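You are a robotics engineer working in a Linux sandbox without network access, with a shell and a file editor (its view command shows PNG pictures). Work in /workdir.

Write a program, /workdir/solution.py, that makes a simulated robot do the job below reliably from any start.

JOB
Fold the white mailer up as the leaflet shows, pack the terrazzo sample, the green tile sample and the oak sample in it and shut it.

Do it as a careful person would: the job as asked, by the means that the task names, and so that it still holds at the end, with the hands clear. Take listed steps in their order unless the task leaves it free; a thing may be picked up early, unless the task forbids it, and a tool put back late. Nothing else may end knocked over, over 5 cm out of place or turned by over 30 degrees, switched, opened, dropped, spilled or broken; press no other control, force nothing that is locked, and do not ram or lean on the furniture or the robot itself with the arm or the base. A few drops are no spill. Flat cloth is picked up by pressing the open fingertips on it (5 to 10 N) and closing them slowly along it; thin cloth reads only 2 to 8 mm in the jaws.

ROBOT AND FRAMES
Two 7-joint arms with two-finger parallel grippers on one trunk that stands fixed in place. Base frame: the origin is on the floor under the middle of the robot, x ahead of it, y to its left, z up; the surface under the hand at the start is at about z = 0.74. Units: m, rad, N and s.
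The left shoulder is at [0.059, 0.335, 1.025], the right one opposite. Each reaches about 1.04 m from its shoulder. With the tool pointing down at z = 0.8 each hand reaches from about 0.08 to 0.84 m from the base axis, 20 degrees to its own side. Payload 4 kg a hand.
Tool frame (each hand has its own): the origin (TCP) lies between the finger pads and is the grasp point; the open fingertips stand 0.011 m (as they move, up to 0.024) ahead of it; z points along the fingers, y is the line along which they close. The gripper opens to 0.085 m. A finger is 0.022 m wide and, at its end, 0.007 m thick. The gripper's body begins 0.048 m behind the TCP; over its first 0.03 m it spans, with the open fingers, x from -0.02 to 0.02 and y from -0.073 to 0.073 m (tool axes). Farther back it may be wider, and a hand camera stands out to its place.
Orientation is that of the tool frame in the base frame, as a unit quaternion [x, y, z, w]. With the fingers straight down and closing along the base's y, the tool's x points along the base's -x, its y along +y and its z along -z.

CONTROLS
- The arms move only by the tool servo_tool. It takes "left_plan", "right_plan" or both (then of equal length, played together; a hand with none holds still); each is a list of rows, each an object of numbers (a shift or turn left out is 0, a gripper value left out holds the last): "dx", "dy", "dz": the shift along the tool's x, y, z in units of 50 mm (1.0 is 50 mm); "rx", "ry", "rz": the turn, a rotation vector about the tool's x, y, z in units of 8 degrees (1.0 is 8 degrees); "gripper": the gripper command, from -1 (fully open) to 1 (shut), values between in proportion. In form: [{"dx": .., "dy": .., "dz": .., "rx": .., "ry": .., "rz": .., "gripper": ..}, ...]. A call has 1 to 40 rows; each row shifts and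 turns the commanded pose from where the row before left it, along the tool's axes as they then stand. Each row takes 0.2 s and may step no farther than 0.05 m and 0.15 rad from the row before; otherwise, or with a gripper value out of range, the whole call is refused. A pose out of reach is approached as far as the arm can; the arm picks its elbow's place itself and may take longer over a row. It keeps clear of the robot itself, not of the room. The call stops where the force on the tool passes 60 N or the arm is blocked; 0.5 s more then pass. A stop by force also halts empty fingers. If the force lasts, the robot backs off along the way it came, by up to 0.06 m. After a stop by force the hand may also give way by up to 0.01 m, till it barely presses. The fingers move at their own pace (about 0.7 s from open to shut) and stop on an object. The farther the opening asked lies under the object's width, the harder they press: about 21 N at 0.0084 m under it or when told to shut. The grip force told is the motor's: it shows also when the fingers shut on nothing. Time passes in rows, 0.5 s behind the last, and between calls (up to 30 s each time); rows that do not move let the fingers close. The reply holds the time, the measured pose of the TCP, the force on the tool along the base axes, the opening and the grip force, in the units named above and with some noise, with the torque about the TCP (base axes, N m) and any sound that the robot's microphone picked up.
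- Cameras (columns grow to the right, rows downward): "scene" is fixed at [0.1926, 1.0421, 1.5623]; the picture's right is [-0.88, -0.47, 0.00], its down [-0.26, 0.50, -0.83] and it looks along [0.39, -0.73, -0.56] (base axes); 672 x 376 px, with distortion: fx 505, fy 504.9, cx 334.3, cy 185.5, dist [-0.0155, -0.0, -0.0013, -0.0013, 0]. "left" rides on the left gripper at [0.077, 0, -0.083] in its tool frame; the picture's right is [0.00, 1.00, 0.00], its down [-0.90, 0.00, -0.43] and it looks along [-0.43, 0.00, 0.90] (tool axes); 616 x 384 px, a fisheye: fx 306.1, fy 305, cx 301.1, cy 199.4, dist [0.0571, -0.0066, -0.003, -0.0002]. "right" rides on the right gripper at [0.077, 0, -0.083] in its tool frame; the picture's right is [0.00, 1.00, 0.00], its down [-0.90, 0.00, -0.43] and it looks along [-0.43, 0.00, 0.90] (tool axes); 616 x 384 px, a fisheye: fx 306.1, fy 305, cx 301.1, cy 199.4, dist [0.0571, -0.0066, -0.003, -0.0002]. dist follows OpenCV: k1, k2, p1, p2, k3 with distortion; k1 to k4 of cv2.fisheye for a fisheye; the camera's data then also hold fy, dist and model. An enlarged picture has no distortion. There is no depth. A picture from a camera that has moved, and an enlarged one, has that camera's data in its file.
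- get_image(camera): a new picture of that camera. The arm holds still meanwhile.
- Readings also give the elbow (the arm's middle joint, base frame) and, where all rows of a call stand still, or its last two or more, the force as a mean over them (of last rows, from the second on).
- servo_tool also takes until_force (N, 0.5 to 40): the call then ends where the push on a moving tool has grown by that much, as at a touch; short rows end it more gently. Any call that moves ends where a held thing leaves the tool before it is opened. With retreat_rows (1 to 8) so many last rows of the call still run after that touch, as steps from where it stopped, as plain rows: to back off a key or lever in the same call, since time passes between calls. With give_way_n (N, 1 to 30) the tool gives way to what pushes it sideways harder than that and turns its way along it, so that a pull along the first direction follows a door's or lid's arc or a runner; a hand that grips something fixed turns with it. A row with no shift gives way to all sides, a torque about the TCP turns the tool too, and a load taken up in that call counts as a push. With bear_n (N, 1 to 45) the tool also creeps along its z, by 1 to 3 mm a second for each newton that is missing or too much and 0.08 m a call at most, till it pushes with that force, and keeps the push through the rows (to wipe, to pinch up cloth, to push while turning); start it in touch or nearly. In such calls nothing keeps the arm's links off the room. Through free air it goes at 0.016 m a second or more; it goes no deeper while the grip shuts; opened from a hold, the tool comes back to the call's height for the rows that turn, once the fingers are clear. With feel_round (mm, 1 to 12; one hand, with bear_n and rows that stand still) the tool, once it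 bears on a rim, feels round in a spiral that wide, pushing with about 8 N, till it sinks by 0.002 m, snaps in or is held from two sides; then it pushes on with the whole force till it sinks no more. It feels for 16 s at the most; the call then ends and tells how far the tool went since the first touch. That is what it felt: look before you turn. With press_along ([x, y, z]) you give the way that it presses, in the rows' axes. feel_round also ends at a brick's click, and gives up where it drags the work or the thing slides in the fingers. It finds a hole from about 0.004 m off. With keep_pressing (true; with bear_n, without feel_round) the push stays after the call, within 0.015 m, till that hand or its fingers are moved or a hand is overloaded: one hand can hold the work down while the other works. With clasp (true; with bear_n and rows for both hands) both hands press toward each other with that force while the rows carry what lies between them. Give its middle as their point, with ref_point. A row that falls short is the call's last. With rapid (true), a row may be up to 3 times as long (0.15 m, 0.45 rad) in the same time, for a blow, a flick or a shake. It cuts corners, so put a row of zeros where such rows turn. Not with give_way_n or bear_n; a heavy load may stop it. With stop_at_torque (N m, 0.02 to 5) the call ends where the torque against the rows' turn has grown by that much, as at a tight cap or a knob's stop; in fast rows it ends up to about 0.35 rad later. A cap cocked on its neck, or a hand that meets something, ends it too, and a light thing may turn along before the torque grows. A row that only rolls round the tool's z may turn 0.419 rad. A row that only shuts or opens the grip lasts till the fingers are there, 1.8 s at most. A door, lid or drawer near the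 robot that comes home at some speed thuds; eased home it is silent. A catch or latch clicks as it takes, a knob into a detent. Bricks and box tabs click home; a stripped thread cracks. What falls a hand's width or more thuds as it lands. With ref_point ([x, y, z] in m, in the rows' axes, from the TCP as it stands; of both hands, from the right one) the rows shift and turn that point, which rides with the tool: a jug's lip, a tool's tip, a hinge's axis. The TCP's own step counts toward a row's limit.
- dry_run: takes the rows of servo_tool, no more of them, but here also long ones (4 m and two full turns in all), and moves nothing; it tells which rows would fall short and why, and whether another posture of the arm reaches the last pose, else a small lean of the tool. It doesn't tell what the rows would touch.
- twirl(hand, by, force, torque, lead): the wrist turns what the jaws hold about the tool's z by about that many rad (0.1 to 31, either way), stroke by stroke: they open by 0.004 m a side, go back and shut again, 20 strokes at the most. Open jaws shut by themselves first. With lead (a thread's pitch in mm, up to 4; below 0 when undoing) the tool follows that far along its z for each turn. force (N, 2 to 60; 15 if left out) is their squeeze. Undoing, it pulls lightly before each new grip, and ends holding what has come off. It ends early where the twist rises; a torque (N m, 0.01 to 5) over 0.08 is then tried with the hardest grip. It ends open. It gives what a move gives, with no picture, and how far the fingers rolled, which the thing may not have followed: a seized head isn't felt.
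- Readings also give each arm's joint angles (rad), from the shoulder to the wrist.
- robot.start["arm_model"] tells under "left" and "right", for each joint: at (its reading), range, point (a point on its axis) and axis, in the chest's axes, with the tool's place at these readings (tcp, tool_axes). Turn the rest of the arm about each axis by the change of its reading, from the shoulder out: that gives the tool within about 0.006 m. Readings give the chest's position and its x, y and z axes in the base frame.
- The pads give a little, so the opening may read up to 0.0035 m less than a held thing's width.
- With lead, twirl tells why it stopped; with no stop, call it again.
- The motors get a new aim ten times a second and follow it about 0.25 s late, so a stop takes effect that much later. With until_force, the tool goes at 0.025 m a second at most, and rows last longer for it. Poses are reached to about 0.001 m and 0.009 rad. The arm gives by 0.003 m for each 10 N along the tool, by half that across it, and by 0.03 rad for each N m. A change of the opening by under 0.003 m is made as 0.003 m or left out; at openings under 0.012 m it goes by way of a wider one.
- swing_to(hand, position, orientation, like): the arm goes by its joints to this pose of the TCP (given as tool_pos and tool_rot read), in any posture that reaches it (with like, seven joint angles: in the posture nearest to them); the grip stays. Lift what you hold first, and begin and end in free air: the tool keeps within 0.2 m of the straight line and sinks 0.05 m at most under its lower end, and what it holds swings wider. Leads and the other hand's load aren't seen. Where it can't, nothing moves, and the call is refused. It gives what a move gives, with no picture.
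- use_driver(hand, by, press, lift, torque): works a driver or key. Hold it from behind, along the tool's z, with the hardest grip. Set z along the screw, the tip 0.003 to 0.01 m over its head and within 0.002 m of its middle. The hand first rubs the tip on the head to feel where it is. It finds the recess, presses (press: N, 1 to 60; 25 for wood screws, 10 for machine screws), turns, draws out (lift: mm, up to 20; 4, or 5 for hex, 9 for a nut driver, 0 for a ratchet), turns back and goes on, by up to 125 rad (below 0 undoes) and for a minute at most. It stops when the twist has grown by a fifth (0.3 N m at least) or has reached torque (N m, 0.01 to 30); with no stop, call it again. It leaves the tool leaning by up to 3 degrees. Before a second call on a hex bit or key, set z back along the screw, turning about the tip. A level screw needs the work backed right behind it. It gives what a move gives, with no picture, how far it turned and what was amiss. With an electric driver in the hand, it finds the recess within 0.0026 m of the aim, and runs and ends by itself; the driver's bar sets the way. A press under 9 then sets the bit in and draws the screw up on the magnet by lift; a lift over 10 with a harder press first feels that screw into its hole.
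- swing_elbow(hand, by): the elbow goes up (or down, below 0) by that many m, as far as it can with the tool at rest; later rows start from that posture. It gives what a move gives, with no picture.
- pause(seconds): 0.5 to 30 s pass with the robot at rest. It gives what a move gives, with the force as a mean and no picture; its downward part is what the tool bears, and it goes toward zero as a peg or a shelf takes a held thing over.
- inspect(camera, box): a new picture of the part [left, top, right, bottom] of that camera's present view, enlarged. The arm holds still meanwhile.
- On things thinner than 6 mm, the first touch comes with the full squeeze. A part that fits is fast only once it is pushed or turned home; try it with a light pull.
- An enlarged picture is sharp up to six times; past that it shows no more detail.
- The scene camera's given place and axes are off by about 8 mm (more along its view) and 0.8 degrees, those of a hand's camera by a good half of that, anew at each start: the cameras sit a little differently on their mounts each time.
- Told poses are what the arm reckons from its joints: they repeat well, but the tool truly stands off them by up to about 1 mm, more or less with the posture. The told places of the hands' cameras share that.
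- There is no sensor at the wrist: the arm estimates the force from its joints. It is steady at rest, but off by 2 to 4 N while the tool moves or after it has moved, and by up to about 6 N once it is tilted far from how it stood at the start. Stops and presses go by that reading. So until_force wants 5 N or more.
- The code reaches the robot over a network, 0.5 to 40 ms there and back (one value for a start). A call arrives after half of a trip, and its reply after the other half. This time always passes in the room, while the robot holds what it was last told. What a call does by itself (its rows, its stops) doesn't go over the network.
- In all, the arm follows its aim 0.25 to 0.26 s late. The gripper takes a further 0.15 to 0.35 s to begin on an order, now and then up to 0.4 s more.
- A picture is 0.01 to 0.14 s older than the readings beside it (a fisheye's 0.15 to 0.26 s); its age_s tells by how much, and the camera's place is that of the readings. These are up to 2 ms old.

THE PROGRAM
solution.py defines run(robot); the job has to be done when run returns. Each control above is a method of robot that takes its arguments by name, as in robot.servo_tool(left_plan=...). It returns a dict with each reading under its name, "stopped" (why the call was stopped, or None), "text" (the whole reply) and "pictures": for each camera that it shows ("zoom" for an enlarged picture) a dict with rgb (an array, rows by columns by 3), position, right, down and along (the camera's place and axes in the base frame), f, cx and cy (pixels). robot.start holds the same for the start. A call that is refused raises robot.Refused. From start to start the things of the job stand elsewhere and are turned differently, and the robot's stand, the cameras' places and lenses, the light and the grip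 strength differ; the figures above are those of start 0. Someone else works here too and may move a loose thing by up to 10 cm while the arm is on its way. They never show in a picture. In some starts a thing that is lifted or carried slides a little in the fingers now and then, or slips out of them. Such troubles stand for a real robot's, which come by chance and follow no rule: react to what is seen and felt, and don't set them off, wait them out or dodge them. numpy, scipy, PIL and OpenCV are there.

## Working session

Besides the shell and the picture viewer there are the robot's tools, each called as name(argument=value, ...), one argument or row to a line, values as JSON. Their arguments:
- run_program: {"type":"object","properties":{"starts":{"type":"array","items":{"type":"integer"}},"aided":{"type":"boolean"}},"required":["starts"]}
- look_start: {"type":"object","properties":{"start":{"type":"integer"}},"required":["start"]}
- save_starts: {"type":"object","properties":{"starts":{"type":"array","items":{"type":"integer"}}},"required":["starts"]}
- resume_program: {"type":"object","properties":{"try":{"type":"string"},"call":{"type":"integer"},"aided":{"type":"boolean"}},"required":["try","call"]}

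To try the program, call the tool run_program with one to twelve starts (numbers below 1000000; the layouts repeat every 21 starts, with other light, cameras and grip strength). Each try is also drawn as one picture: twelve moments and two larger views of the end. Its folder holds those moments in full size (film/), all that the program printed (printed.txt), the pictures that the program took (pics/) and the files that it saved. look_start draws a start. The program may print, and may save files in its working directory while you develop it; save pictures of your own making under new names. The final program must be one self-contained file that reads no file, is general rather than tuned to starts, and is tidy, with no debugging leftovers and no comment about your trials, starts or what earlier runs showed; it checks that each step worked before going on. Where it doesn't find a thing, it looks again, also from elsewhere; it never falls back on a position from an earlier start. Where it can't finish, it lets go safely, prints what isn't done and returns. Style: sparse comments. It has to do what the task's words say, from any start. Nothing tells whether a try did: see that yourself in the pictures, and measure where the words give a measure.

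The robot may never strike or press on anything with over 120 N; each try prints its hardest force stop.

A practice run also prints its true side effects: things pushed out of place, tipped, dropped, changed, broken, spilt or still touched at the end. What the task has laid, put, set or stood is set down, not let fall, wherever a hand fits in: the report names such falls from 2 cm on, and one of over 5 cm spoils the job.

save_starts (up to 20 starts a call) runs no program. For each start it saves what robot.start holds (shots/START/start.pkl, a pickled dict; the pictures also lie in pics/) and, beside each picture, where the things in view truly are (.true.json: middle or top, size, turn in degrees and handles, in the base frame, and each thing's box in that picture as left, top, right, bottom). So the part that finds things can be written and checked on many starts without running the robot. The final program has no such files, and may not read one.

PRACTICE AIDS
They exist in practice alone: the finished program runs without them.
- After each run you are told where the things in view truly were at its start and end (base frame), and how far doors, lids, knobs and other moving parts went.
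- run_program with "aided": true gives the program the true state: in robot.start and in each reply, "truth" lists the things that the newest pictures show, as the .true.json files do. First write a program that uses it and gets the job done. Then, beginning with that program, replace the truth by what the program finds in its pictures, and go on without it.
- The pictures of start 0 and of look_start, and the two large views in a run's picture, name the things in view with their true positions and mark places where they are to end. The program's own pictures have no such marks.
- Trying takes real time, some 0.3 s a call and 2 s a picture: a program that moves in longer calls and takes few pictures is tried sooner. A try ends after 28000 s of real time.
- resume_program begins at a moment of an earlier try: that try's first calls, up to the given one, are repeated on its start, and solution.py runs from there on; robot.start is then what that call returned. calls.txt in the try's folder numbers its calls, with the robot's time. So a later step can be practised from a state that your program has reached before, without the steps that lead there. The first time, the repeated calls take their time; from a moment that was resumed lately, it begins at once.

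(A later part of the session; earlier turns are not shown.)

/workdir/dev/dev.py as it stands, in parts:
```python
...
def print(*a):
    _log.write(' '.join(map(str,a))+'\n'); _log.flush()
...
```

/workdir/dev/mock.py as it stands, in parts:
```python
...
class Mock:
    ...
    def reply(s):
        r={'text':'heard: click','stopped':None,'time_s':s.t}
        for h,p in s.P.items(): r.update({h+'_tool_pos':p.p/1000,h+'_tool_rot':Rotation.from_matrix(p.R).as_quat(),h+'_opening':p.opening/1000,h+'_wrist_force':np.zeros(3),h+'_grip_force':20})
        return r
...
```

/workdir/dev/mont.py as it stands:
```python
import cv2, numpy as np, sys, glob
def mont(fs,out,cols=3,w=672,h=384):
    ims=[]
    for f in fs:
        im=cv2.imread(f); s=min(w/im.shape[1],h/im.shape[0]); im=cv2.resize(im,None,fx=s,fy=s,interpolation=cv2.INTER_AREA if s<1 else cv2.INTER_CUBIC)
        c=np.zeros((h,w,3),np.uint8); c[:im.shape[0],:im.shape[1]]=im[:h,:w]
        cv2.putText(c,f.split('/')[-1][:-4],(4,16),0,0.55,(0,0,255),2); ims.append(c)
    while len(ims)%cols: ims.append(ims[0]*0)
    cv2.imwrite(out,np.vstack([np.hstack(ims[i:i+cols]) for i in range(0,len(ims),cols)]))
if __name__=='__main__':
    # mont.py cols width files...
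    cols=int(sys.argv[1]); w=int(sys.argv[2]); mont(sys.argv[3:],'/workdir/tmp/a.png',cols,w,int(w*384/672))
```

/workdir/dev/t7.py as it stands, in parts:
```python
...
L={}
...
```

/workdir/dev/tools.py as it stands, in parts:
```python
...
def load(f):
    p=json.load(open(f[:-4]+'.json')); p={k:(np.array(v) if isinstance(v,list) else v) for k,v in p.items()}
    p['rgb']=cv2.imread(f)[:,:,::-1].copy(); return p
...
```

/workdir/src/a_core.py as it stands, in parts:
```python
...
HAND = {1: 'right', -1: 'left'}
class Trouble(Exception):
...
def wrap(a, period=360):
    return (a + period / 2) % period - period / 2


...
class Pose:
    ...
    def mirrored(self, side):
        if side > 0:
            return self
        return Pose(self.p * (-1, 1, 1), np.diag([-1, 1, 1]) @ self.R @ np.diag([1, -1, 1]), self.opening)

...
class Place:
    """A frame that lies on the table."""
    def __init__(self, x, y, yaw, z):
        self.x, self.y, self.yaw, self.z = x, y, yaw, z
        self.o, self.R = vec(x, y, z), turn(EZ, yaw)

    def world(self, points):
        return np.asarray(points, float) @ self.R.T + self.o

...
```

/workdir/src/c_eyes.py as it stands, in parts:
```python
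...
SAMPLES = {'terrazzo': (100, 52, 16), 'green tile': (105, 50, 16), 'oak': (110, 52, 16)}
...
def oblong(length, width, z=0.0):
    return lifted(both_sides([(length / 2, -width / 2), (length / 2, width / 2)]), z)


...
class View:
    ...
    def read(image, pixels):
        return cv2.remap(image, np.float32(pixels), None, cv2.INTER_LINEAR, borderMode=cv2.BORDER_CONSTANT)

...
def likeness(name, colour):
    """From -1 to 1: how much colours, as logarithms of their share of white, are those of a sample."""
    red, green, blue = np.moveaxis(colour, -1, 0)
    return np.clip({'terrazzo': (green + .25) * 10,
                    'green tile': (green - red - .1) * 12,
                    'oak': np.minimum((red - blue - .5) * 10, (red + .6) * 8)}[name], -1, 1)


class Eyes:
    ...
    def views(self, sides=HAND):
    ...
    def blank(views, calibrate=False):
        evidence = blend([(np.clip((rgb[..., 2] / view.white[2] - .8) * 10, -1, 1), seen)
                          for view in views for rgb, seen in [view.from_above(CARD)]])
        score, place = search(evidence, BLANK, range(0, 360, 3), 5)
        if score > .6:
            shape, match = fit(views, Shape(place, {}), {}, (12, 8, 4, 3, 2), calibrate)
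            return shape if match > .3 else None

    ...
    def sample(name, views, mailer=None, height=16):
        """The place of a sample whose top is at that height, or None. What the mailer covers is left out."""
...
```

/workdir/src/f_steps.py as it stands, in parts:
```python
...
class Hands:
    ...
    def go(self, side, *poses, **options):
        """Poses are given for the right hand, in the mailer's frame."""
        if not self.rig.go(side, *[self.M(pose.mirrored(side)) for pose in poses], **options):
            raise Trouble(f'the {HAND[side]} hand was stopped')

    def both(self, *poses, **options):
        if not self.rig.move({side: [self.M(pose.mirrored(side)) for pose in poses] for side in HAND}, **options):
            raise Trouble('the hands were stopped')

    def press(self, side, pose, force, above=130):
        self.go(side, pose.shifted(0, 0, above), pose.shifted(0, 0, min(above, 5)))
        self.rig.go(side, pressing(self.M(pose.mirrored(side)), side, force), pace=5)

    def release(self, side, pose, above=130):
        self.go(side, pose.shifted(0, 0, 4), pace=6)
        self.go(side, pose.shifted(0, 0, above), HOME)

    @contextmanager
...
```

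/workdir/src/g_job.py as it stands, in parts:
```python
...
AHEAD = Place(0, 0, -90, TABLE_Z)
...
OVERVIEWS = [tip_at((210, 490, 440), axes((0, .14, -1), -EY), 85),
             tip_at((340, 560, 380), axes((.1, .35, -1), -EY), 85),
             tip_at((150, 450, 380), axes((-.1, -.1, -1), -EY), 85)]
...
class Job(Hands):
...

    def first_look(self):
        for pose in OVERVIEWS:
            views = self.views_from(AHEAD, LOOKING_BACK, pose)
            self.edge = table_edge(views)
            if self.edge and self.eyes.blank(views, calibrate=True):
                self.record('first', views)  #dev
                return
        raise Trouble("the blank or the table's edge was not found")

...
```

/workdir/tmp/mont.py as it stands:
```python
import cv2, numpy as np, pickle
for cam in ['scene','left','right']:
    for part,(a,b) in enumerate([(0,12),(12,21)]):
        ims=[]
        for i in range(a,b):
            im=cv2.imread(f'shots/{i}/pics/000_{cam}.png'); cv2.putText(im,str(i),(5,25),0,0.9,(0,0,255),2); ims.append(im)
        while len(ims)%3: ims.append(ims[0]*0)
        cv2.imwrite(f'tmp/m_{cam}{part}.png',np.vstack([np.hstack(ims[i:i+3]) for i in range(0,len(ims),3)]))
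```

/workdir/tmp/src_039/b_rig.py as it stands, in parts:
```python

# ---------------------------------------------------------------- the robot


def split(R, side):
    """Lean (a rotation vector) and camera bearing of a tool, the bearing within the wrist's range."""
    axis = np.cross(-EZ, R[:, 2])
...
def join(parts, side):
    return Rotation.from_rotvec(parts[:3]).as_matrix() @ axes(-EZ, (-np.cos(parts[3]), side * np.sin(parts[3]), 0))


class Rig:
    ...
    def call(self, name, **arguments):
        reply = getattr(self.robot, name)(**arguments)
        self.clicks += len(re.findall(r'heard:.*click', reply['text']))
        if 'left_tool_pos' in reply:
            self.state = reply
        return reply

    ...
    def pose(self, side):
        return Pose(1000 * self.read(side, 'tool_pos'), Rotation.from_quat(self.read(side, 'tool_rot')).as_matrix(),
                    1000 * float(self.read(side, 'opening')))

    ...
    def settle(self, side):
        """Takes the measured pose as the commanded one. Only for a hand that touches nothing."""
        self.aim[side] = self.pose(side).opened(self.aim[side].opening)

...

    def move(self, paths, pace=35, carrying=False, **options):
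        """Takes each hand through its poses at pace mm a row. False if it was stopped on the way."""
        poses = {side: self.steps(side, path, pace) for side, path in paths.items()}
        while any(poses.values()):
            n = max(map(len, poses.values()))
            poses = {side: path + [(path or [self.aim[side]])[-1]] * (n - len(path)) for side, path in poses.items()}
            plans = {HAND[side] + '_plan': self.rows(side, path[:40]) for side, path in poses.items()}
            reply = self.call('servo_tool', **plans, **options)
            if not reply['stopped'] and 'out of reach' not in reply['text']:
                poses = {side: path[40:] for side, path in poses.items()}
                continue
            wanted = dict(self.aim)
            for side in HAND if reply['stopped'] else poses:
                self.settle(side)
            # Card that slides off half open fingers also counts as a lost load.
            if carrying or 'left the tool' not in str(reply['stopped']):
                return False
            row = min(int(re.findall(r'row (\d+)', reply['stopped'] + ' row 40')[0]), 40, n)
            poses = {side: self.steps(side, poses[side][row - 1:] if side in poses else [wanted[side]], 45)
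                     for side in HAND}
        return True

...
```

```bash
cd /workdir && cat dev/v4.py dev/mock.py dev/chk.py; cat runs/040_start1/log.txt | cut -c1-220 | tail -30
```

```text
from chk import *
import json,time
from t7 import L
PO=json.load(open('/workdir/tmp/poses.json'))
class R0:
    def pause(s,t): pass
    def picture(s,c): return s.S['pictures'][c]
for n in range(21):
    r=R0(); r.S=pickle.load(open('/workdir/shots/%d/start.pkl'%n,'rb')); E=Eyes(r); V=E.views(); t=time.time()
    sh=E.blank(V,True); T=PO[str(n)]; P=sh.place; _,m=fit(V,sh,{},(2,))
    out=[n,np.round([P.x-T[0]*1000,P.y-T[1]*1000,wrap(P.yaw-np.degrees(T[2]))],1),'m%.2f'%m,E.mounts[1],E.mounts[-1],table_edge(V),'%.1fs'%(time.time()-t)]
    import chk; sc=[]; chk.print=lambda *a: sc.append(a[2])
    for k in SAMPLES:
        p=E.sample(k,V,sh); v=L[n].get(k+' sample')
        out.append('%s%.2f'%(k[0],sc[-1])+(str(np.round([p.x-v['centre'][0]*1000,p.y-v['centre'][1]*1000,wrap(p.yaw-v['yaw'],180)]).astype(int)) if p else '-'))
    print(*out)
# runs the folding sequence on a mock robot: reach, wrist ranges, low footprint, hand-hand distance
from chk import *
import chk
class Mock:
    def __init__(s):
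        s.P={h:Pose(vec(*AM[h]['tcp'])*1000+(0,0,1025),np.array(AM[h]['tool_axes']).T,85) for h in AM}; s.q={h:np.array(AM[h]['at']) for h in AM}; s.t=0; s.start=s.reply(); s.log=[]; s.tag=''
    def reply(s):
        r={'text':'heard: click','stopped':None,'time_s':s.t}
        for h,p in s.P.items(): r.update({h+'_tool_pos':p.p/1000,h+'_tool_rot':Rotation.from_matrix(p.R).as_quat(),h+'_opening':p.opening/1000,h+'_wrist_force':np.zeros(3),h+'_grip_force':20})
        return r
    def pause(s,seconds): s.t+=seconds; return s.reply()
    def servo_tool(s,**k):
        plans={h:k[h+'_plan'] for h in AM if h+'_plan' in k}; n=len(next(iter(plans.values()))); assert 1<=n<=40
        for i in range(n):
            for h,pl in plans.items():
                r=pl[i]; p=s.P[h]; d=vec(r['dx'],r['dy'],r['dz'])*50; w=vec(r['rx'],r['ry'],r['rz'])*8
                assert np.linalg.norm(d)<=50 and np.linalg.norm(w)<=8.59,(d,w)
                s.P[h]=Pose(p.p+p.R@d,p.R@Rotation.from_rotvec(w,degrees=True).as_matrix(),42.5*(1-r['gripper']))
            s.log.append((s.tag,dict(s.P),set(plans)))
        s.t+=.2*n+.5; return s.reply()
def wrapm(name,after=None):
    f=getattr(Job,name)
    def g(self,*a,**k):
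        old=self.rig.robot.tag; self.rig.robot.tag=name+str(a[0] if a else ''); r=f(self,*a,**k); self.rig.robot.tag=old
        if after: self.angles.update(after(*a))
        return r
    setattr(Job,name,g)
for n,f in dict(raise_front=lambda:{'front':85},raise_back=lambda:{'back':80},fold_ears=lambda s:{('front ear',s):87,('back ear',s):87},
   curl_side=lambda s:{('outer',s):0,('top',s):1,('inner',s):34},raise_side=lambda s:{('outer',s):40},straighten_walls=lambda:{'front':85,'back':85},
   roll_side=lambda s:{('outer',s):90,('top',s):93,('inner',s):86,'back':89,'front':89},lay_lid_back=lambda:{'lid':-20},crease_tuck=lambda:{'tuck':49},
   fold_wings=lambda:{'lid':23,('wing',1):84,('wing',-1):84},shut=None,pack=None).items(): wrapm(n,f)
Job.note=Job.feel=Job.record=Job.cheat=lambda *a:None
Eyes.views=lambda s,sides=HAND:[]
def analyse(log,M,every=2):
    q={h:np.array(AM[h]['at']) for h in AM}; res={}; low=[]
    for i,(tag,P,moved) in enumerate(log):
        if i%every: continue
        R=res.setdefault(tag,dict(miss=0,j4=999,j6=0,j6min=999,j7=0,hands=999)); G={}
        for h in AM:
            G[h]=np.concatenate([v[::3] for v in gripper(P[h].opening).values()])@P[h].R.T+P[h].p
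            if h in moved or i==0:
                q[h],e=ik(h,P[h],q[h]); d=np.degrees(q[h]); R['miss']=max(R['miss'],e); R['j4']=min(R['j4'],d[3]); R['j6']=max(R['j6'],abs(d[5])); R['j6min']=min(R['j6min'],d[5]); R['j7']=max(R['j7'],abs(d[6]))
            L=M.local(G[h])
            if not tag.startswith('pack'): low.append(L[L[:,2]<24])
        R['hands']=min(R['hands'],cKDTree(G['left'][::3]).query(G['right'][::3])[0].min())
    for t,R in res.items(): print('%-18s'%t,' '.join('%s %.0f'%kv for kv in R.items()))
    return np.concatenate(low)
if __name__=='__main__':
    M=Place(float(sys.argv[1]),0,-90,740); r=Mock(); J=Job(r); J.M=M
    J.samples={'terrazzo':Place(700,-230,20,740),'green tile':Place(600,-420,70,740),'oak':Place(700,300,-50,740)}
    Eyes.sample=staticmethod(lambda n,*a:J.samples[n])
    J.views_from(AHEAD,LOOKING_BACK,*OVERVIEWS,OVERVIEWS[0]); J.both(HOME)
    J.fold_up(); J.fill(); J.close(); print('time',r.t)
    low=analyse(r.log,M,3)
    for x0 in range(120,360,20):
        m=(abs(low[:,0])>=x0)&(abs(low[:,0])<x0+20)
        if m.any(): print(x0,'Y %.0f..%.0f zmin %.0f'%(low[m,1].min(),low[m,1].max(),low[m,2].min()))
    print(low[:,1].max())
# offline clearance + reach checker
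import sys, pickle, glob, numpy as np, cv2
src=''.join(open(f).read()+'\n' for f in sorted(glob.glob('/workdir/src/*.py')))
exec(src)
np.set_printoptions(precision=1,suppress=True,linewidth=200)
AM=pickle.load(open('/workdir/shots/0/start.pkl','rb'))['arm_model']
def fk(h,q):
    m=AM[h]; R=np.eye(3); t=vec(0,0,1025); P=[];W=[]
    for a,p,w,x in zip(m['at'],m['point'],m['axis'],q):
        p=vec(*p)*1000; P.append(R@p+t); W.append(R@unit(w)); Q=turn(w,np.degrees(x-a)); t=t+R@(p-Q@p); R=R@Q
    return R@vec(*m['tcp'])*1000+t,R@np.array(m['tool_axes']).T,np.array(P),np.array(W)
def ik(h,pose,q):
    m=AM[h]; lo,hi=np.array(m['range']).T; q=np.array(q,float); q0=np.array(m['at'])
    for it in range(300):
        p,R,P,W=fk(h,q); e=np.r_[(pose.p-p)/300,Rotation.from_matrix(pose.R@R.T).as_rotvec()]
        J=np.r_[np.cross(W,p-P).T/300,W.T]; Ji=J.T@np.linalg.inv(J@J.T+1e-3*np.eye(6))
        pref=-.03*(q-q0)*np.array([0,0,1,0,0,0,0])-1.0*(np.maximum(q-(hi-.2),0)+np.minimum(q-(lo+.2),0))*np.array([1,1,1,0,1,1,1])
        d=Ji@e+(np.eye(7)-np.linalg.pinv(J)@J)@pref*(it<200); d*=min(1,.15/max(abs(d).max(),1e-9))
        q=np.clip(q+d,lo,hi)
        if np.linalg.norm(e)<1e-3 and abs(d).max()<2e-3: break
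    return q,np.linalg.norm(e)*300
def boxpts(c,half,R=np.eye(3),d=3):
    g=[np.linspace(-h,h,max(2,int(2*h/d)+1)) for h in half]; X=np.stack(np.meshgrid(*g),-1).reshape(-1,3)
    X=X[(np.abs(np.abs(X)-half)<1e-6).any(1)]; return X@R.T+c
def link(a,b,r,hx):
    a=vec(0,*a);b=vec(0,*b); return boxpts((a+b)/2,vec(hx,r,np.linalg.norm(b-a)/2+r*.6),axes(b-a,EX))
_c={}
def gripper(w):
    w=round(w)
    if w in _c: return _c[w]
    z=reach(w); h=w/2; P={}
    a=np.arcsin((h-5.5)/57.2); kn=(np.interp(w,[0,25,51,85],[57,61,63,65]),np.interp(w,[0,25,51,85],[-68,-74,-82,-93]))
    for s in (1,-1):
        P['pad%+d'%s]=boxpts(vec(0,s*(h+3.2),z-18.7),vec(11,3.2,18.7),d=1.6)
        P['bk%+d'%s]=boxpts(vec(0,s*(h+9.7),z-24),vec(7.5,3.2,17.5),d=2)
        m=lambda y,zz:(s*y,zz)
        P['knk%+d'%s]=np.r_[link(m(h+8,z-45),m(h+24,z-52),6,14),link(m(h+24,z-52),m(*kn),6,8),link(m(h+7.7,z-46),m(13.2,-83),6,18),link(m(*kn),m(30,-90),6,6)]
    t=np.linspace(0,6.28,50); cyl=lambda r,z0,z1:np.concatenate([np.c_[r*np.cos(t),r*np.sin(t),t*0+zz] for zz in np.arange(z0,z1+1,6)])
    P['body']=np.r_[boxpts(vec(0,0,-76),vec(12,17,27)),boxpts(vec(0,0,-88),vec(12,43,15)),cyl(37.5,-165,-103),cyl(46,-340,-165)]
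    P['box']=boxpts(vec(-45,0,-107),vec(12,17,21))
    P['cam']=np.r_[boxpts(vec(83,0,-100),vec(14,14,14),turn(EY,-25.5)),boxpts(vec(55,0,-115),vec(20,8,5),turn(EY,-25.5)),boxpts(vec(60,0,-156),vec(21,45,20),d=5)]
    _c[w]=P; return P
def slab(P,poly):
    poly=np.array(poly,float); a=poly; b=np.roll(poly,-1,0); e=b-a
    q=P[:,None,:2]-a; t=np.clip((q*e).sum(2)/(e*e).sum(1),0,1); d=np.linalg.norm(q-t[...,None]*e,axis=2).min(1)
    cr=e[:,0]*q[...,1]-e[:,1]*q[...,0]; ins=(cr>=0).all(1)|(cr<=0).all(1); d=np.where(ins,-d,d); dz=np.abs(P[:,2]-1.5)-1.5
    return np.where((d<0)&(dz<0),np.maximum(d,dz),np.hypot(np.maximum(d,0),np.maximum(dz,0)))
from scipy.spatial import cKDTree
Q={h:AM[h]['at'] for h in AM}
def nm(n): return n if isinstance(n,str) else n[0].replace(' ','')+'RL'[n[1]<0]
def check(tag,angles,poses,M=Place(530,0,-90,740),lim=6,extra={}):
    F=fold(angles); out=[]; cl={}
    for s,pose in poses.items():
        h=HAND[s]; q,e=ik(h,M(pose),Q[h]); Q[h]=q; _,_,P,_=fk(h,q)
        out.append('%s[j4 %d j6 %d j7 %d%s]'%(h[0],*np.degrees(q[[3,5,6]]),' MISS %d'%e if e>1 else ''))
        G={k:v@pose.R.T+pose.p for k,v in gripper(pose.opening).items()}
        arm=np.concatenate([np.linspace(P[i],P[j],12) for i,j in((3,5),(1,3))]); cl[s]=(np.concatenate(list(G.values())),M.local(arm))
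        for k,v in G.items():
            if v[:,2].min()<lim: out.append('%s/table %.0f'%(k,v[:,2].min()))
            for n,(R,t) in F.items():
                L=(v-t)@R
                if abs(R[2,2])>.999 and abs(t[2])<.1 and k[:3]!='pad' or np.abs(L[:,2]-1.5).min()>=lim+2: continue
                L=L[np.abs(L[:,2]-1.5)<lim+2]; d=slab(L,PANELS[n][3]).min()
                if d<lim: out.append('%s/%s %.1f'%(k,nm(n),d))
            for n,(c,half) in extra.items():
                d=np.abs(v-c)-half; d=np.where((d<0).all(1),d.max(1),np.linalg.norm(np.maximum(d,0),axis=1)).min()
                if d<lim: out.append('%s/%s %.1f'%(k,n,d))
    if len(cl)==2:
        d=cKDTree(cl[1][0]).query(cl[-1][0])[0].min(); d2=min(cKDTree(cl[s][1]).query(cl[-s][0])[0].min()-46 for s in cl)
        out.append('hands %.0f arm %.0f'%(d,d2))
    print(tag,' '.join(out))
#186 152s pressed | r [-50.9 194.9 390.9] o0 F[1 2 1] j[ -59  118 -175] | l [302.7  80.  370.7] o0 F[0 1 2] j[ 14  88 107]
   !! call 187 servo_tool None ['right hand out of reach, approached as far as the arm can: row 1 (row 1: joint 6, 7 at its end (1 is at the shoulder); short by 0.009 m and 0.07 rad)']
#187 153s dragged | r [-51.9 195.3 387.9] o0 F[-1  1  1] j[ -59  117 -176] | l [297.6  78.8 360.2] o0 F[ 0 -1  1] j[ 14  87 103]
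   !! call 188 servo_tool None ['right hand out of reach, approached as far as the arm can: row 1 (row 1: joint 6, 7 at its end (1 is at the shoulder); short by 0.018 m and 0.122 rad)']
   sample terrazzo 0.93 620.0 -356.0 90.0
   sample green tile 0.93 820.0 -388.0 70.5
   sample oak 0.92 824.0 300.0 51.0
#192 157s SURVEY est (687.7 -110.9 106.2) true (689.0 -111.0 106.0)  t[ 622 -355  748   89    0] g[ 822 -390  748   72    0] o[ 826  300  748 -129    0]
   !! call 193 servo_tool None ['right hand out of reach, approached as far as the arm can: row 4 (row 4: joint 6, 7 at its end (1 is at the shoulder); short by 0.007 m and 0.087 rad)']
   still 0.99232733 0.5452162228274483
   !! call 197 servo_tool None ['right hand out of reach, approached as far as the arm can: row 1 (row 1: joint 6, 7 at its end (1 is at the shoulder); short by 0.014 m and 0.122 rad)']
   !! call 198 servo_tool None ['right hand out of reach, approached as far as the arm can: row 2 (row 2: joint 6, 7 at its end (1 is at the shoulder); short by 0.004 m and 0.035 rad)']
#198 162s pressed | r [-50.9 194.1 389.8] o0 F[0 2 2] j[ -60  118 -175] | l [302.9  80.3 370.5] o0 F[-1 -2  2] j[ 15  88 107]
   !! call 199 servo_tool None ['right hand out of reach, approached as far as the arm can: row 1 (row 1: joint 6, 7 at its end (1 is at the shoulder); short by 0.009 m and 0.07 rad)']
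#199 163s dragged | r [-51.6 194.4 386.8] o0 F[-2  2  2] j[ -59  117 -175] | l [297.4  78.4 360. ] o0 F[ 0 -3  0] j[ 15  87 103]
   !! call 200 servo_tool None ['right hand out of reach, approached as far as the arm can: row 1 (row 1: joint 6, 7 at its end (1 is at the shoulder); short by 0.018 m and 0.122 rad)']
Traceback (most recent call last):
  File "solution.py", line 1239, in run
    try: main(robot)
         ~~~~^^^^^^^
  File "solution.py", line 1241, in main
    def main(robot): _run(robot)
                     ~~~~^^^^^^^
  File "solution.py", line 1156, in run
    job.arrange()
    ~~~~~~~~~~~^^
  File "solution.py", line 1059, in arrange
    raise Trouble('the blank and the samples could not be laid out')
<run_path>.Trouble: the blank and the samples could not be laid out
```

```bash
cd /workdir && python3 - <<'P'
import sys; sys.path.insert(0,'dev')
from mont import mont
mont(['runs/040_start8/pics/%s.png'%n for n in ('034_right','048_left','057_left','052_right')],'tmp/a.png',2,616,384)
P
```

```text
(no output)
```

View /workdir/tmp/a.png

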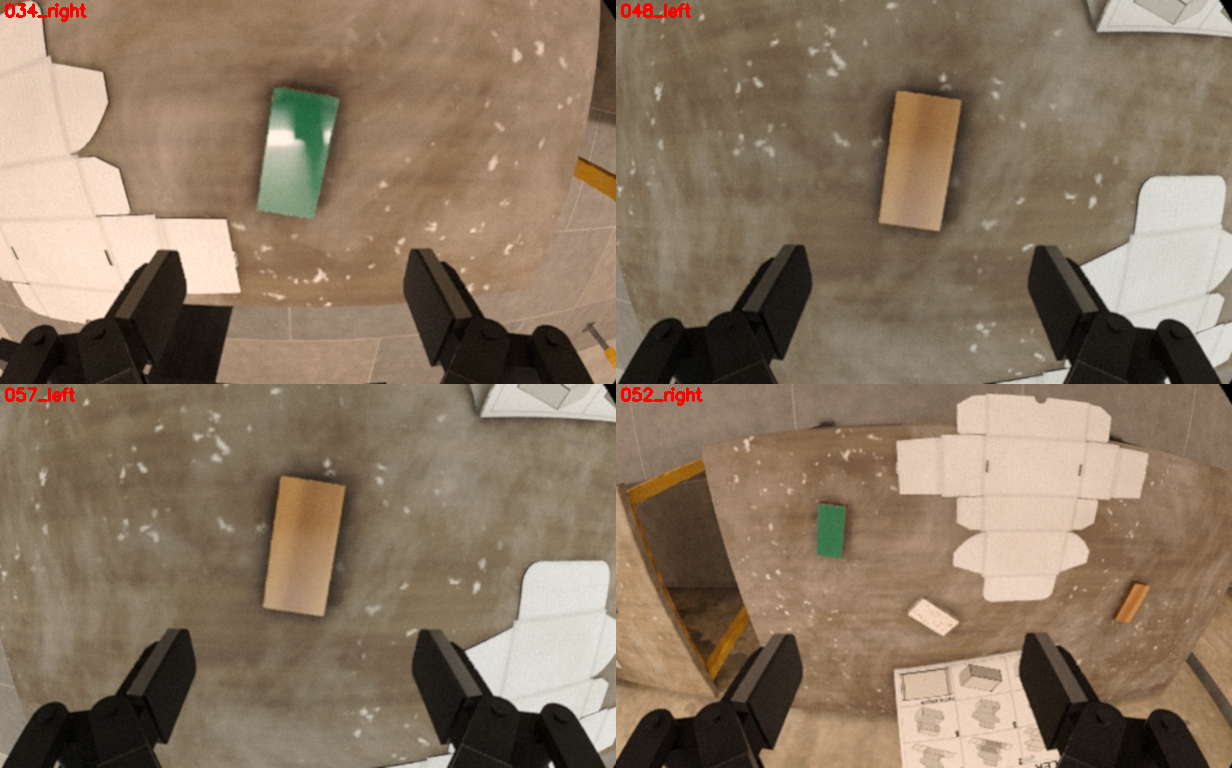

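```bash
cd /workdir/dev && cat > t11.py <<'P'
from chk import *
import json
def recs(run):
    f=open('/workdir/runs/%s/looks.pkl'%run,'rb'); o=[]
    while True:
        try: o.append(pickle.load(f))
        except EOFError: return o
R=recs('040_start8'); W=R[1]['white']; print(W)
for n,s,pts in (('034_right',1,[(300,100),(320,130),(280,150),(280,170),(280,195),(305,190),(285,135),(400,150),(220,150)]),('048_left',-1,[(290,105),(310,130),(310,170),(310,200),(300,218),(280,210),(400,150),(220,150)])):
    im=cv2.imread('/workdir/runs/040_start8/pics/%s.png'%n)[...,::-1].astype(float)
    for x,y in pts:
        c=np.log((im[y-2:y+3,x-2:x+3].mean((0,1))+1)/W[s]); print(n,x,y,np.round(c*100),'r-b %.2f g-r %.2f'%(c[0]-c[2],c[1]-c[0]))
P
python3 t11.py
```

```text
{1: array([249.2, 222.3, 201.1], dtype=float32), -1: array([218. , 216.7, 209.6], dtype=float32)}
034_right 300 100 [-187.  -81. -119.] r-b -0.68 g-r 1.06
034_right 320 130 [-126.  -62.  -87.] r-b -0.39 g-r 0.64
034_right 280 150 [-23. -12. -12.] r-b -0.11 g-r 0.11
034_right 280 170 [-38. -21. -26.] r-b -0.12 g-r 0.17
034_right 280 195 [-55. -31. -41.] r-b -0.14 g-r 0.24
034_right 305 190 [-68. -38. -50.] r-b -0.18 g-r 0.30
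034_right 285 135 [ 2.  9. 13.] r-b -0.11 g-r 0.07
034_right 400 150 [-38. -46. -56.] r-b 0.19 g-r -0.08
034_right 220 150 [-52. -61. -78.] r-b 0.26 g-r -0.09
048_left 290 105 [ -25.  -54. -104.] r-b 0.79 g-r -0.29
048_left 310 130 [ -45.  -79. -126.] r-b 0.82 g-r -0.34
048_left 310 170 [-29. -53. -80.] r-b 0.52 g-r -0.24
048_left 310 200 [-24. -44. -65.] r-b 0.40 g-r -0.20
048_left 300 218 [-26. -45. -62.] r-b 0.36 g-r -0.19
048_left 280 210 [-22. -41. -63.] r-b 0.41 g-r -0.19
048_left 400 150 [-47. -56. -72.] r-b 0.25 g-r -0.09
048_left 220 150 [-60. -73. -91.] r-b 0.31 g-r -0.13
```

```bash
cd /workdir && python3 - <<'P'
s=open('src/c_eyes.py').read()
s=s.replace("""'green tile': (green - red - .1) * 12,
                    'oak': np.minimum((red - blue - .5) * 10, (red + .6) * 8)}[name], -1, 1)""","""'green tile': (green - red - .05) * 14,
                    'oak': np.minimum((1.5 * red - blue - .2) * 10, (red + .6) * 8)}[name], -1, 1)""")
open('src/c_eyes.py','w').write(s)
P
cd dev && cat > t12.py <<'P'
from chk import *
import chk, json
from t7 import L
class R0:
    def pause(s,t): pass
    def picture(s,c): return s.S['pictures'][c]
for n in range(21):
    r=R0(); r.S=pickle.load(open('/workdir/shots/%d/start.pkl'%n,'rb')); E=Eyes(r); V=E.views()
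    sh=E.blank(V,True); out=[n]; sc=[]; chk.print=lambda *a: sc.append(a[2:5])
    for k in SAMPLES:
        p=E.sample(k,V,sh); v=L[n].get(k+' sample'); s1=sc[-1][0]
        T=Place(v['centre'][0]*1000,v['centre'][1]*1000,v['yaw'],740)
        class Sh:
            def polygons(s): return sh.polygons()+[T.world(oblong(130,80,16))]
        E.sample(k,V,Sh())
        out.append('%s %.2f/%.2f'%(k[0],s1,sc[-1][0])+(str(np.round([p.x-T.x,p.y-T.y,wrap(p.yaw-v['yaw'],180)]).astype(int)) if p else '-'))
    print(*out)
P
python3 t12.py
```

```text
0 t 0.94/0.39[ 1  2 -2] g 0.92/0.27[-1  1  2] o 0.88/0.29[ 1 -3 -2]
1 t 0.86/0.52[-6 -5  1] g 0.93/0.29[-2 -2  0] o 0.92/0.29[-6 -4  0]
2 t 0.88/0.51[-5  6 -4] g 0.92/0.38[-3  1  0] o 0.92/0.38[-5  1  0]
3 t 0.89/0.53[-9  0  0] g 0.91/0.38[-5  5 -1] o 0.90/0.39[-4 -1  2]
4 t 0.91/0.50[-5  7  0] g 0.89/0.38[-4  7  1] o 0.91/0.38[-4  4  1]
5 t 0.85/0.51[-3  1  0] g 0.94/0.30[-5  1  0] o 0.93/0.31[ 0  1 -3]
6 t 0.91/0.54[ 0  1 -1] g 0.93/0.27[ 1 -1 -2] o 0.80/0.26[-2 -2 -2]
7 t 0.87/0.49[-1  1  2] g 0.91/0.27[-4  0  0] o 0.91/0.27[ 0 -1 -1]
8 t 0.90/0.52[-12  -2   0] g 0.90/0.37[-6 -3  1] o 0.88/0.39[-9 -4 -2]
9 t 0.74/0.51[-1  3  1] g 0.93/0.39[-1  4  0] o 0.93/0.42[-1  3  3]
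10 t 0.91/0.54[-2 -2 -4] g 0.93/0.36[-3  0 -2] o 0.91/0.35[-3 -5 -2]
11 t 0.91/0.53[-2  4 -2] g 0.93/0.36[ 0  2 -2] o 0.78/0.38[-2  1  1]
12 t 0.90/0.54[0 2 3] g 0.50/0.29- o 0.91/0.29[ 4 -2  0]
13 t 0.90/0.53[-2 -1 -1] g 0.95/0.30[-2  0  0] o 0.93/0.32[ 0 -2 -2]
14 t 0.92/0.54[-2  2  2] g 0.93/0.41[-5  3  0] o 0.92/0.42[-7 -1  4]
15 t 0.92/0.57[-3 -4  0] g 0.94/0.29[ 1 -1  0] o 0.91/0.30[ 0 -4 -4]
16 t 0.93/0.53[-2 -9 -1] g 0.94/0.39[-2 -7  0] o 0.92/0.39[ 0 -7 -2]
17 t 0.87/0.44[-4  1 -2] g 0.33/0.33- o 0.92/0.31[ 1 -1 -2]
18 t 0.90/0.55[-12   2   0] g 0.93/0.26[-10   0  -2] o 0.92/0.26[-7  0 -2]
19 t 0.89/0.51[-4  4 -2] g 0.97/0.29[-1  3 -2] o 0.90/0.29[-3  2 -2]
20 t 0.90/0.55[-6 -7  1] g 0.91/0.43[-6 -7  0] o 0.94/0.42[-3 -7  0]
```

```bash
cd /workdir && python3 - <<'P'
s=open('src/b_rig.py').read()
s=s.replace('''    def move(self, paths, pace=35, carrying=False, **options):
        """Takes each hand through its poses at pace mm a row. False if it was stopped on the way."""
''','''    def move(self, paths, pace=35, carrying=False, **options):
        """Takes each hand through its poses at pace mm a row."""
''')
s=s.replace('''                return False
            row''','''                raise Trouble(f"a move was cut short ({reply['stopped'] or 'out of reach'})")
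            row''')
s=s.replace('''                     for side in HAND}
        return True

    def go(self, side, *path, **options):
        return self.move({side: path}, **options)
''','''                     for side in HAND}

    def go(self, side, *path, **options):
        self.move({side: path}, **options)

    def swing(self, side, pose):
        """Goes to a pose in the posture that leaves the wrist its whole range."""
        self.call('swing_to', hand=HAND[side], position=list(pose.p / 1000), like=list(np.radians(POSTURE)),
                  orientation=list(Rotation.from_matrix(pose.R).as_quat()))
        self.settle(side)
''')
s=s.replace('''# ---------------------------------------------------------------- the robot

''','''# ---------------------------------------------------------------- the robot

POSTURE = (-12, 28, -50, 81, 18, 88, 150)

''')
open('src/b_rig.py','w').write(s)
s=open('src/f_steps.py').read()
s=s.replace('''        if not self.rig.go(side, *[self.M(pose.mirrored(side)) for pose in poses], **options):
            raise Trouble(f'the {HAND[side]} hand was stopped')
''','''        self.rig.go(side, *[self.M(pose.mirrored(side)) for pose in poses], **options)
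''')
s=s.replace('''        if not self.rig.move({side: [self.M(pose.mirrored(side)) for pose in poses] for side in HAND}, **options):
            raise Trouble('the hands were stopped')
''','''        self.rig.move({side: [self.M(pose.mirrored(side)) for pose in poses] for side in HAND}, **options)
''')
open('src/f_steps.py','w').write(s)
s=open('src/g_job.py').read()
s=s.replace('''    def first_look(self):
''','''    def first_look(self):
        for side in HAND:
            self.rig.swing(side, AHEAD(OVERVIEWS[0].mirrored(side)))
''')
open('src/g_job.py','w').write(s)
s=open('src/a_core.py').read()
s=s.replace("self.x, self.y, self.yaw, self.z = x, y, yaw, z","self.x, self.y, self.yaw, self.z = x, y, wrap(yaw), z")
open('src/a_core.py','w').write(s)
s=open('dev/b').read()
s=s.replace("open('solution.py','w')","else: s=''.join(l for l in s.splitlines(True) if not l.rstrip().endswith('#dev'))\nopen('solution.py','w')")
open('dev/b','w').write(s)
P
grep -n "rig.go\|rig.move" src/f_steps.py; cat dev/x0.py; dev/b x0.py 0
```

```text
18:        self.rig.go(side, *[self.M(pose.mirrored(side)) for pose in poses], **options)
21:        self.rig.move({side: [self.M(pose.mirrored(side)) for pose in poses] for side in HAND}, **options)
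25:        self.rig.go(side, pressing(self.M(pose.mirrored(side)), side, force), pace=5)
180:                    self.rig.go(side, pressing(self.M(astride(12, opening).mirrored(side)), side, force), pace=3)
```

run_program(
  starts=[8],
  aided=true,
)

```text
start 8: the program ran to its end; ended at 869 s after 527 calls; force stops 0; side effects: sample box back is still touched; picture: runs/041_start8/film.png
truly, at the start (base frame, m): white mailer middle [0.545, 0.001, 0.741], turned -82.0 degrees; terrazzo sample middle [0.824, -0.17, 0.748], turned 51.0 degrees; white mailer inside top [0.549, 0.001, 0.743], turned -82.0 degrees; green tile sample middle [0.622, -0.301, 0.748], turned 170.0 degrees; oak sample middle [0.793, 0.312, 0.748], turned 171.0 degrees; white mailer right inner wall middle [0.575, -0.2, 0.741], turned to -0.0 degrees (shut 90.0, open 0.0); white mailer right wall top middle [0.569, -0.163, 0.741], turned to -0.0 degrees (shut 90.0, open 0.0); white mailer right front ear middle [0.478, -0.123, 0.741], turned to -0.0 degrees (shut 90.0, open 0.0); white mailer right outer wall middle [0.564, -0.126, 0.741], turned to -0.0 degrees (shut 90.0, open 0.0); white mailer left front ear middle [0.445, 0.1, 0.741], turned to -0.0 degrees (shut 90.0, open 0.0); white mailer left inner wall middle [0.516, 0.201, 0.741], turned to -0.0 degrees (shut 90.0, open 0.0); white mailer left wall top middle [0.521, 0.165, 0.741], turned to -0.0 degrees (shut 90.0, open 0.0); white mailer left outer wall middle [0.526, 0.127, 0.741], turned to -0.0 degrees (shut 90.0, open 0.0); white mailer right back ear middle [0.645, -0.098, 0.741], turned to 0.0 degrees (shut 90.0, open 0.0); white mailer front wall middle [0.46, -0.012, 0.741], turned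 to -0.0 degrees (shut 90.0, open 0.0); white mailer left back ear middle [0.612, 0.124, 0.741], turned to 0.0 degrees (shut 90.0, open 0.0)
truly, at the end (base frame, m): white mailer middle [0.494, 0.002, 0.741], turned -92.0 degrees; terrazzo sample middle [0.487, 0.003, 0.751], turned 88.0 degrees; green tile sample middle [0.487, 0.005, 0.767], turned 89.0 degrees; oak sample middle [0.488, -0.003, 0.783], turned 89.0 degrees; white mailer back wall middle [0.545, 0.001, 0.776], turned to 91.7 degrees (shut 90.0, open 0.0); white mailer lid middle [0.526, 0.001, 0.857], turned to 18.5 degrees (shut 90.0, open 0.0); white mailer left back ear middle [0.525, 0.092, 0.774], turned to 87.3 degrees (shut 90.0, open 0.0); white mailer left lid wing middle [0.51, 0.099, 0.85], turned to 53.7 degrees (shut 90.0, open 0.0); white mailer tuck flap middle [0.498, 0.002, 0.933], turned to 0.7 degrees (shut 90.0, open 0.0); white mailer left front ear middle [0.466, 0.097, 0.776], turned to 79.8 degrees (shut 90.0, open 0.0); white mailer right lid wing middle [0.505, -0.096, 0.85], turned to 50.7 degrees (shut 90.0, open 0.0); white mailer front wall middle [0.441, 0.004, 0.776], turned to 86.9 degrees (shut 90.0, open 0.0); white mailer left outer wall middle [0.498, 0.13, 0.742], turned to 0.1 degrees (shut 90.0, open 0.0); white mailer right back ear middle [0.537, -0.111, 0.774], turned to 11.2 degrees (shut 90.0, open 0.0); white mailer left wall top middle [0.499, 0.168, 0.742], turned to 0.6 degrees (shut 90.0, open 0.0); white mailer right front ear middle [0.453, -0.103, 0.775], turned to 43.3 degrees (shut 90.0, open 0.0)
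truly, parts that move: white mailer right inner wall turns from 90 (shut) to 0 (open) degrees: -0 at the start, -0 to 62.1 on the way, 26.8 at the end; white mailer right wall top turns from 90 (shut) to 0 (open) degrees: -0 at the start, -0.6 to 7.7 on the way, 0.1 at the end; white mailer right front ear turns from 90 (shut) to 0 (open) degrees: -0 at the start, -35.8 to 114.9 on the way, 43.3 at the end; white mailer right outer wall turns from 90 (shut) to 0 (open) degrees: -0 at the start, -3.8 to 5.4 on the way, 0.1 at the end; white mailer left front ear turns from 90 (shut) to 0 (open) degrees: -0 at the start, -35.8 to 145.5 on the way, 79.8 at the end; white mailer left inner wall turns from 90 (shut) to 0 (open) degrees: -0 at the start, -0 to 1 on the way, 0.6 at the end; white mailer left wall top turns from 90 (shut) to 0 (open) degrees: -0 at the start, -0.5 to 1.3 on the way, 0.6 at the end; white mailer left outer wall turns from 90 (shut) to 0 (open) degrees: -0 at the start, -1.4 to 1 on the way, 0.1 at the end
```

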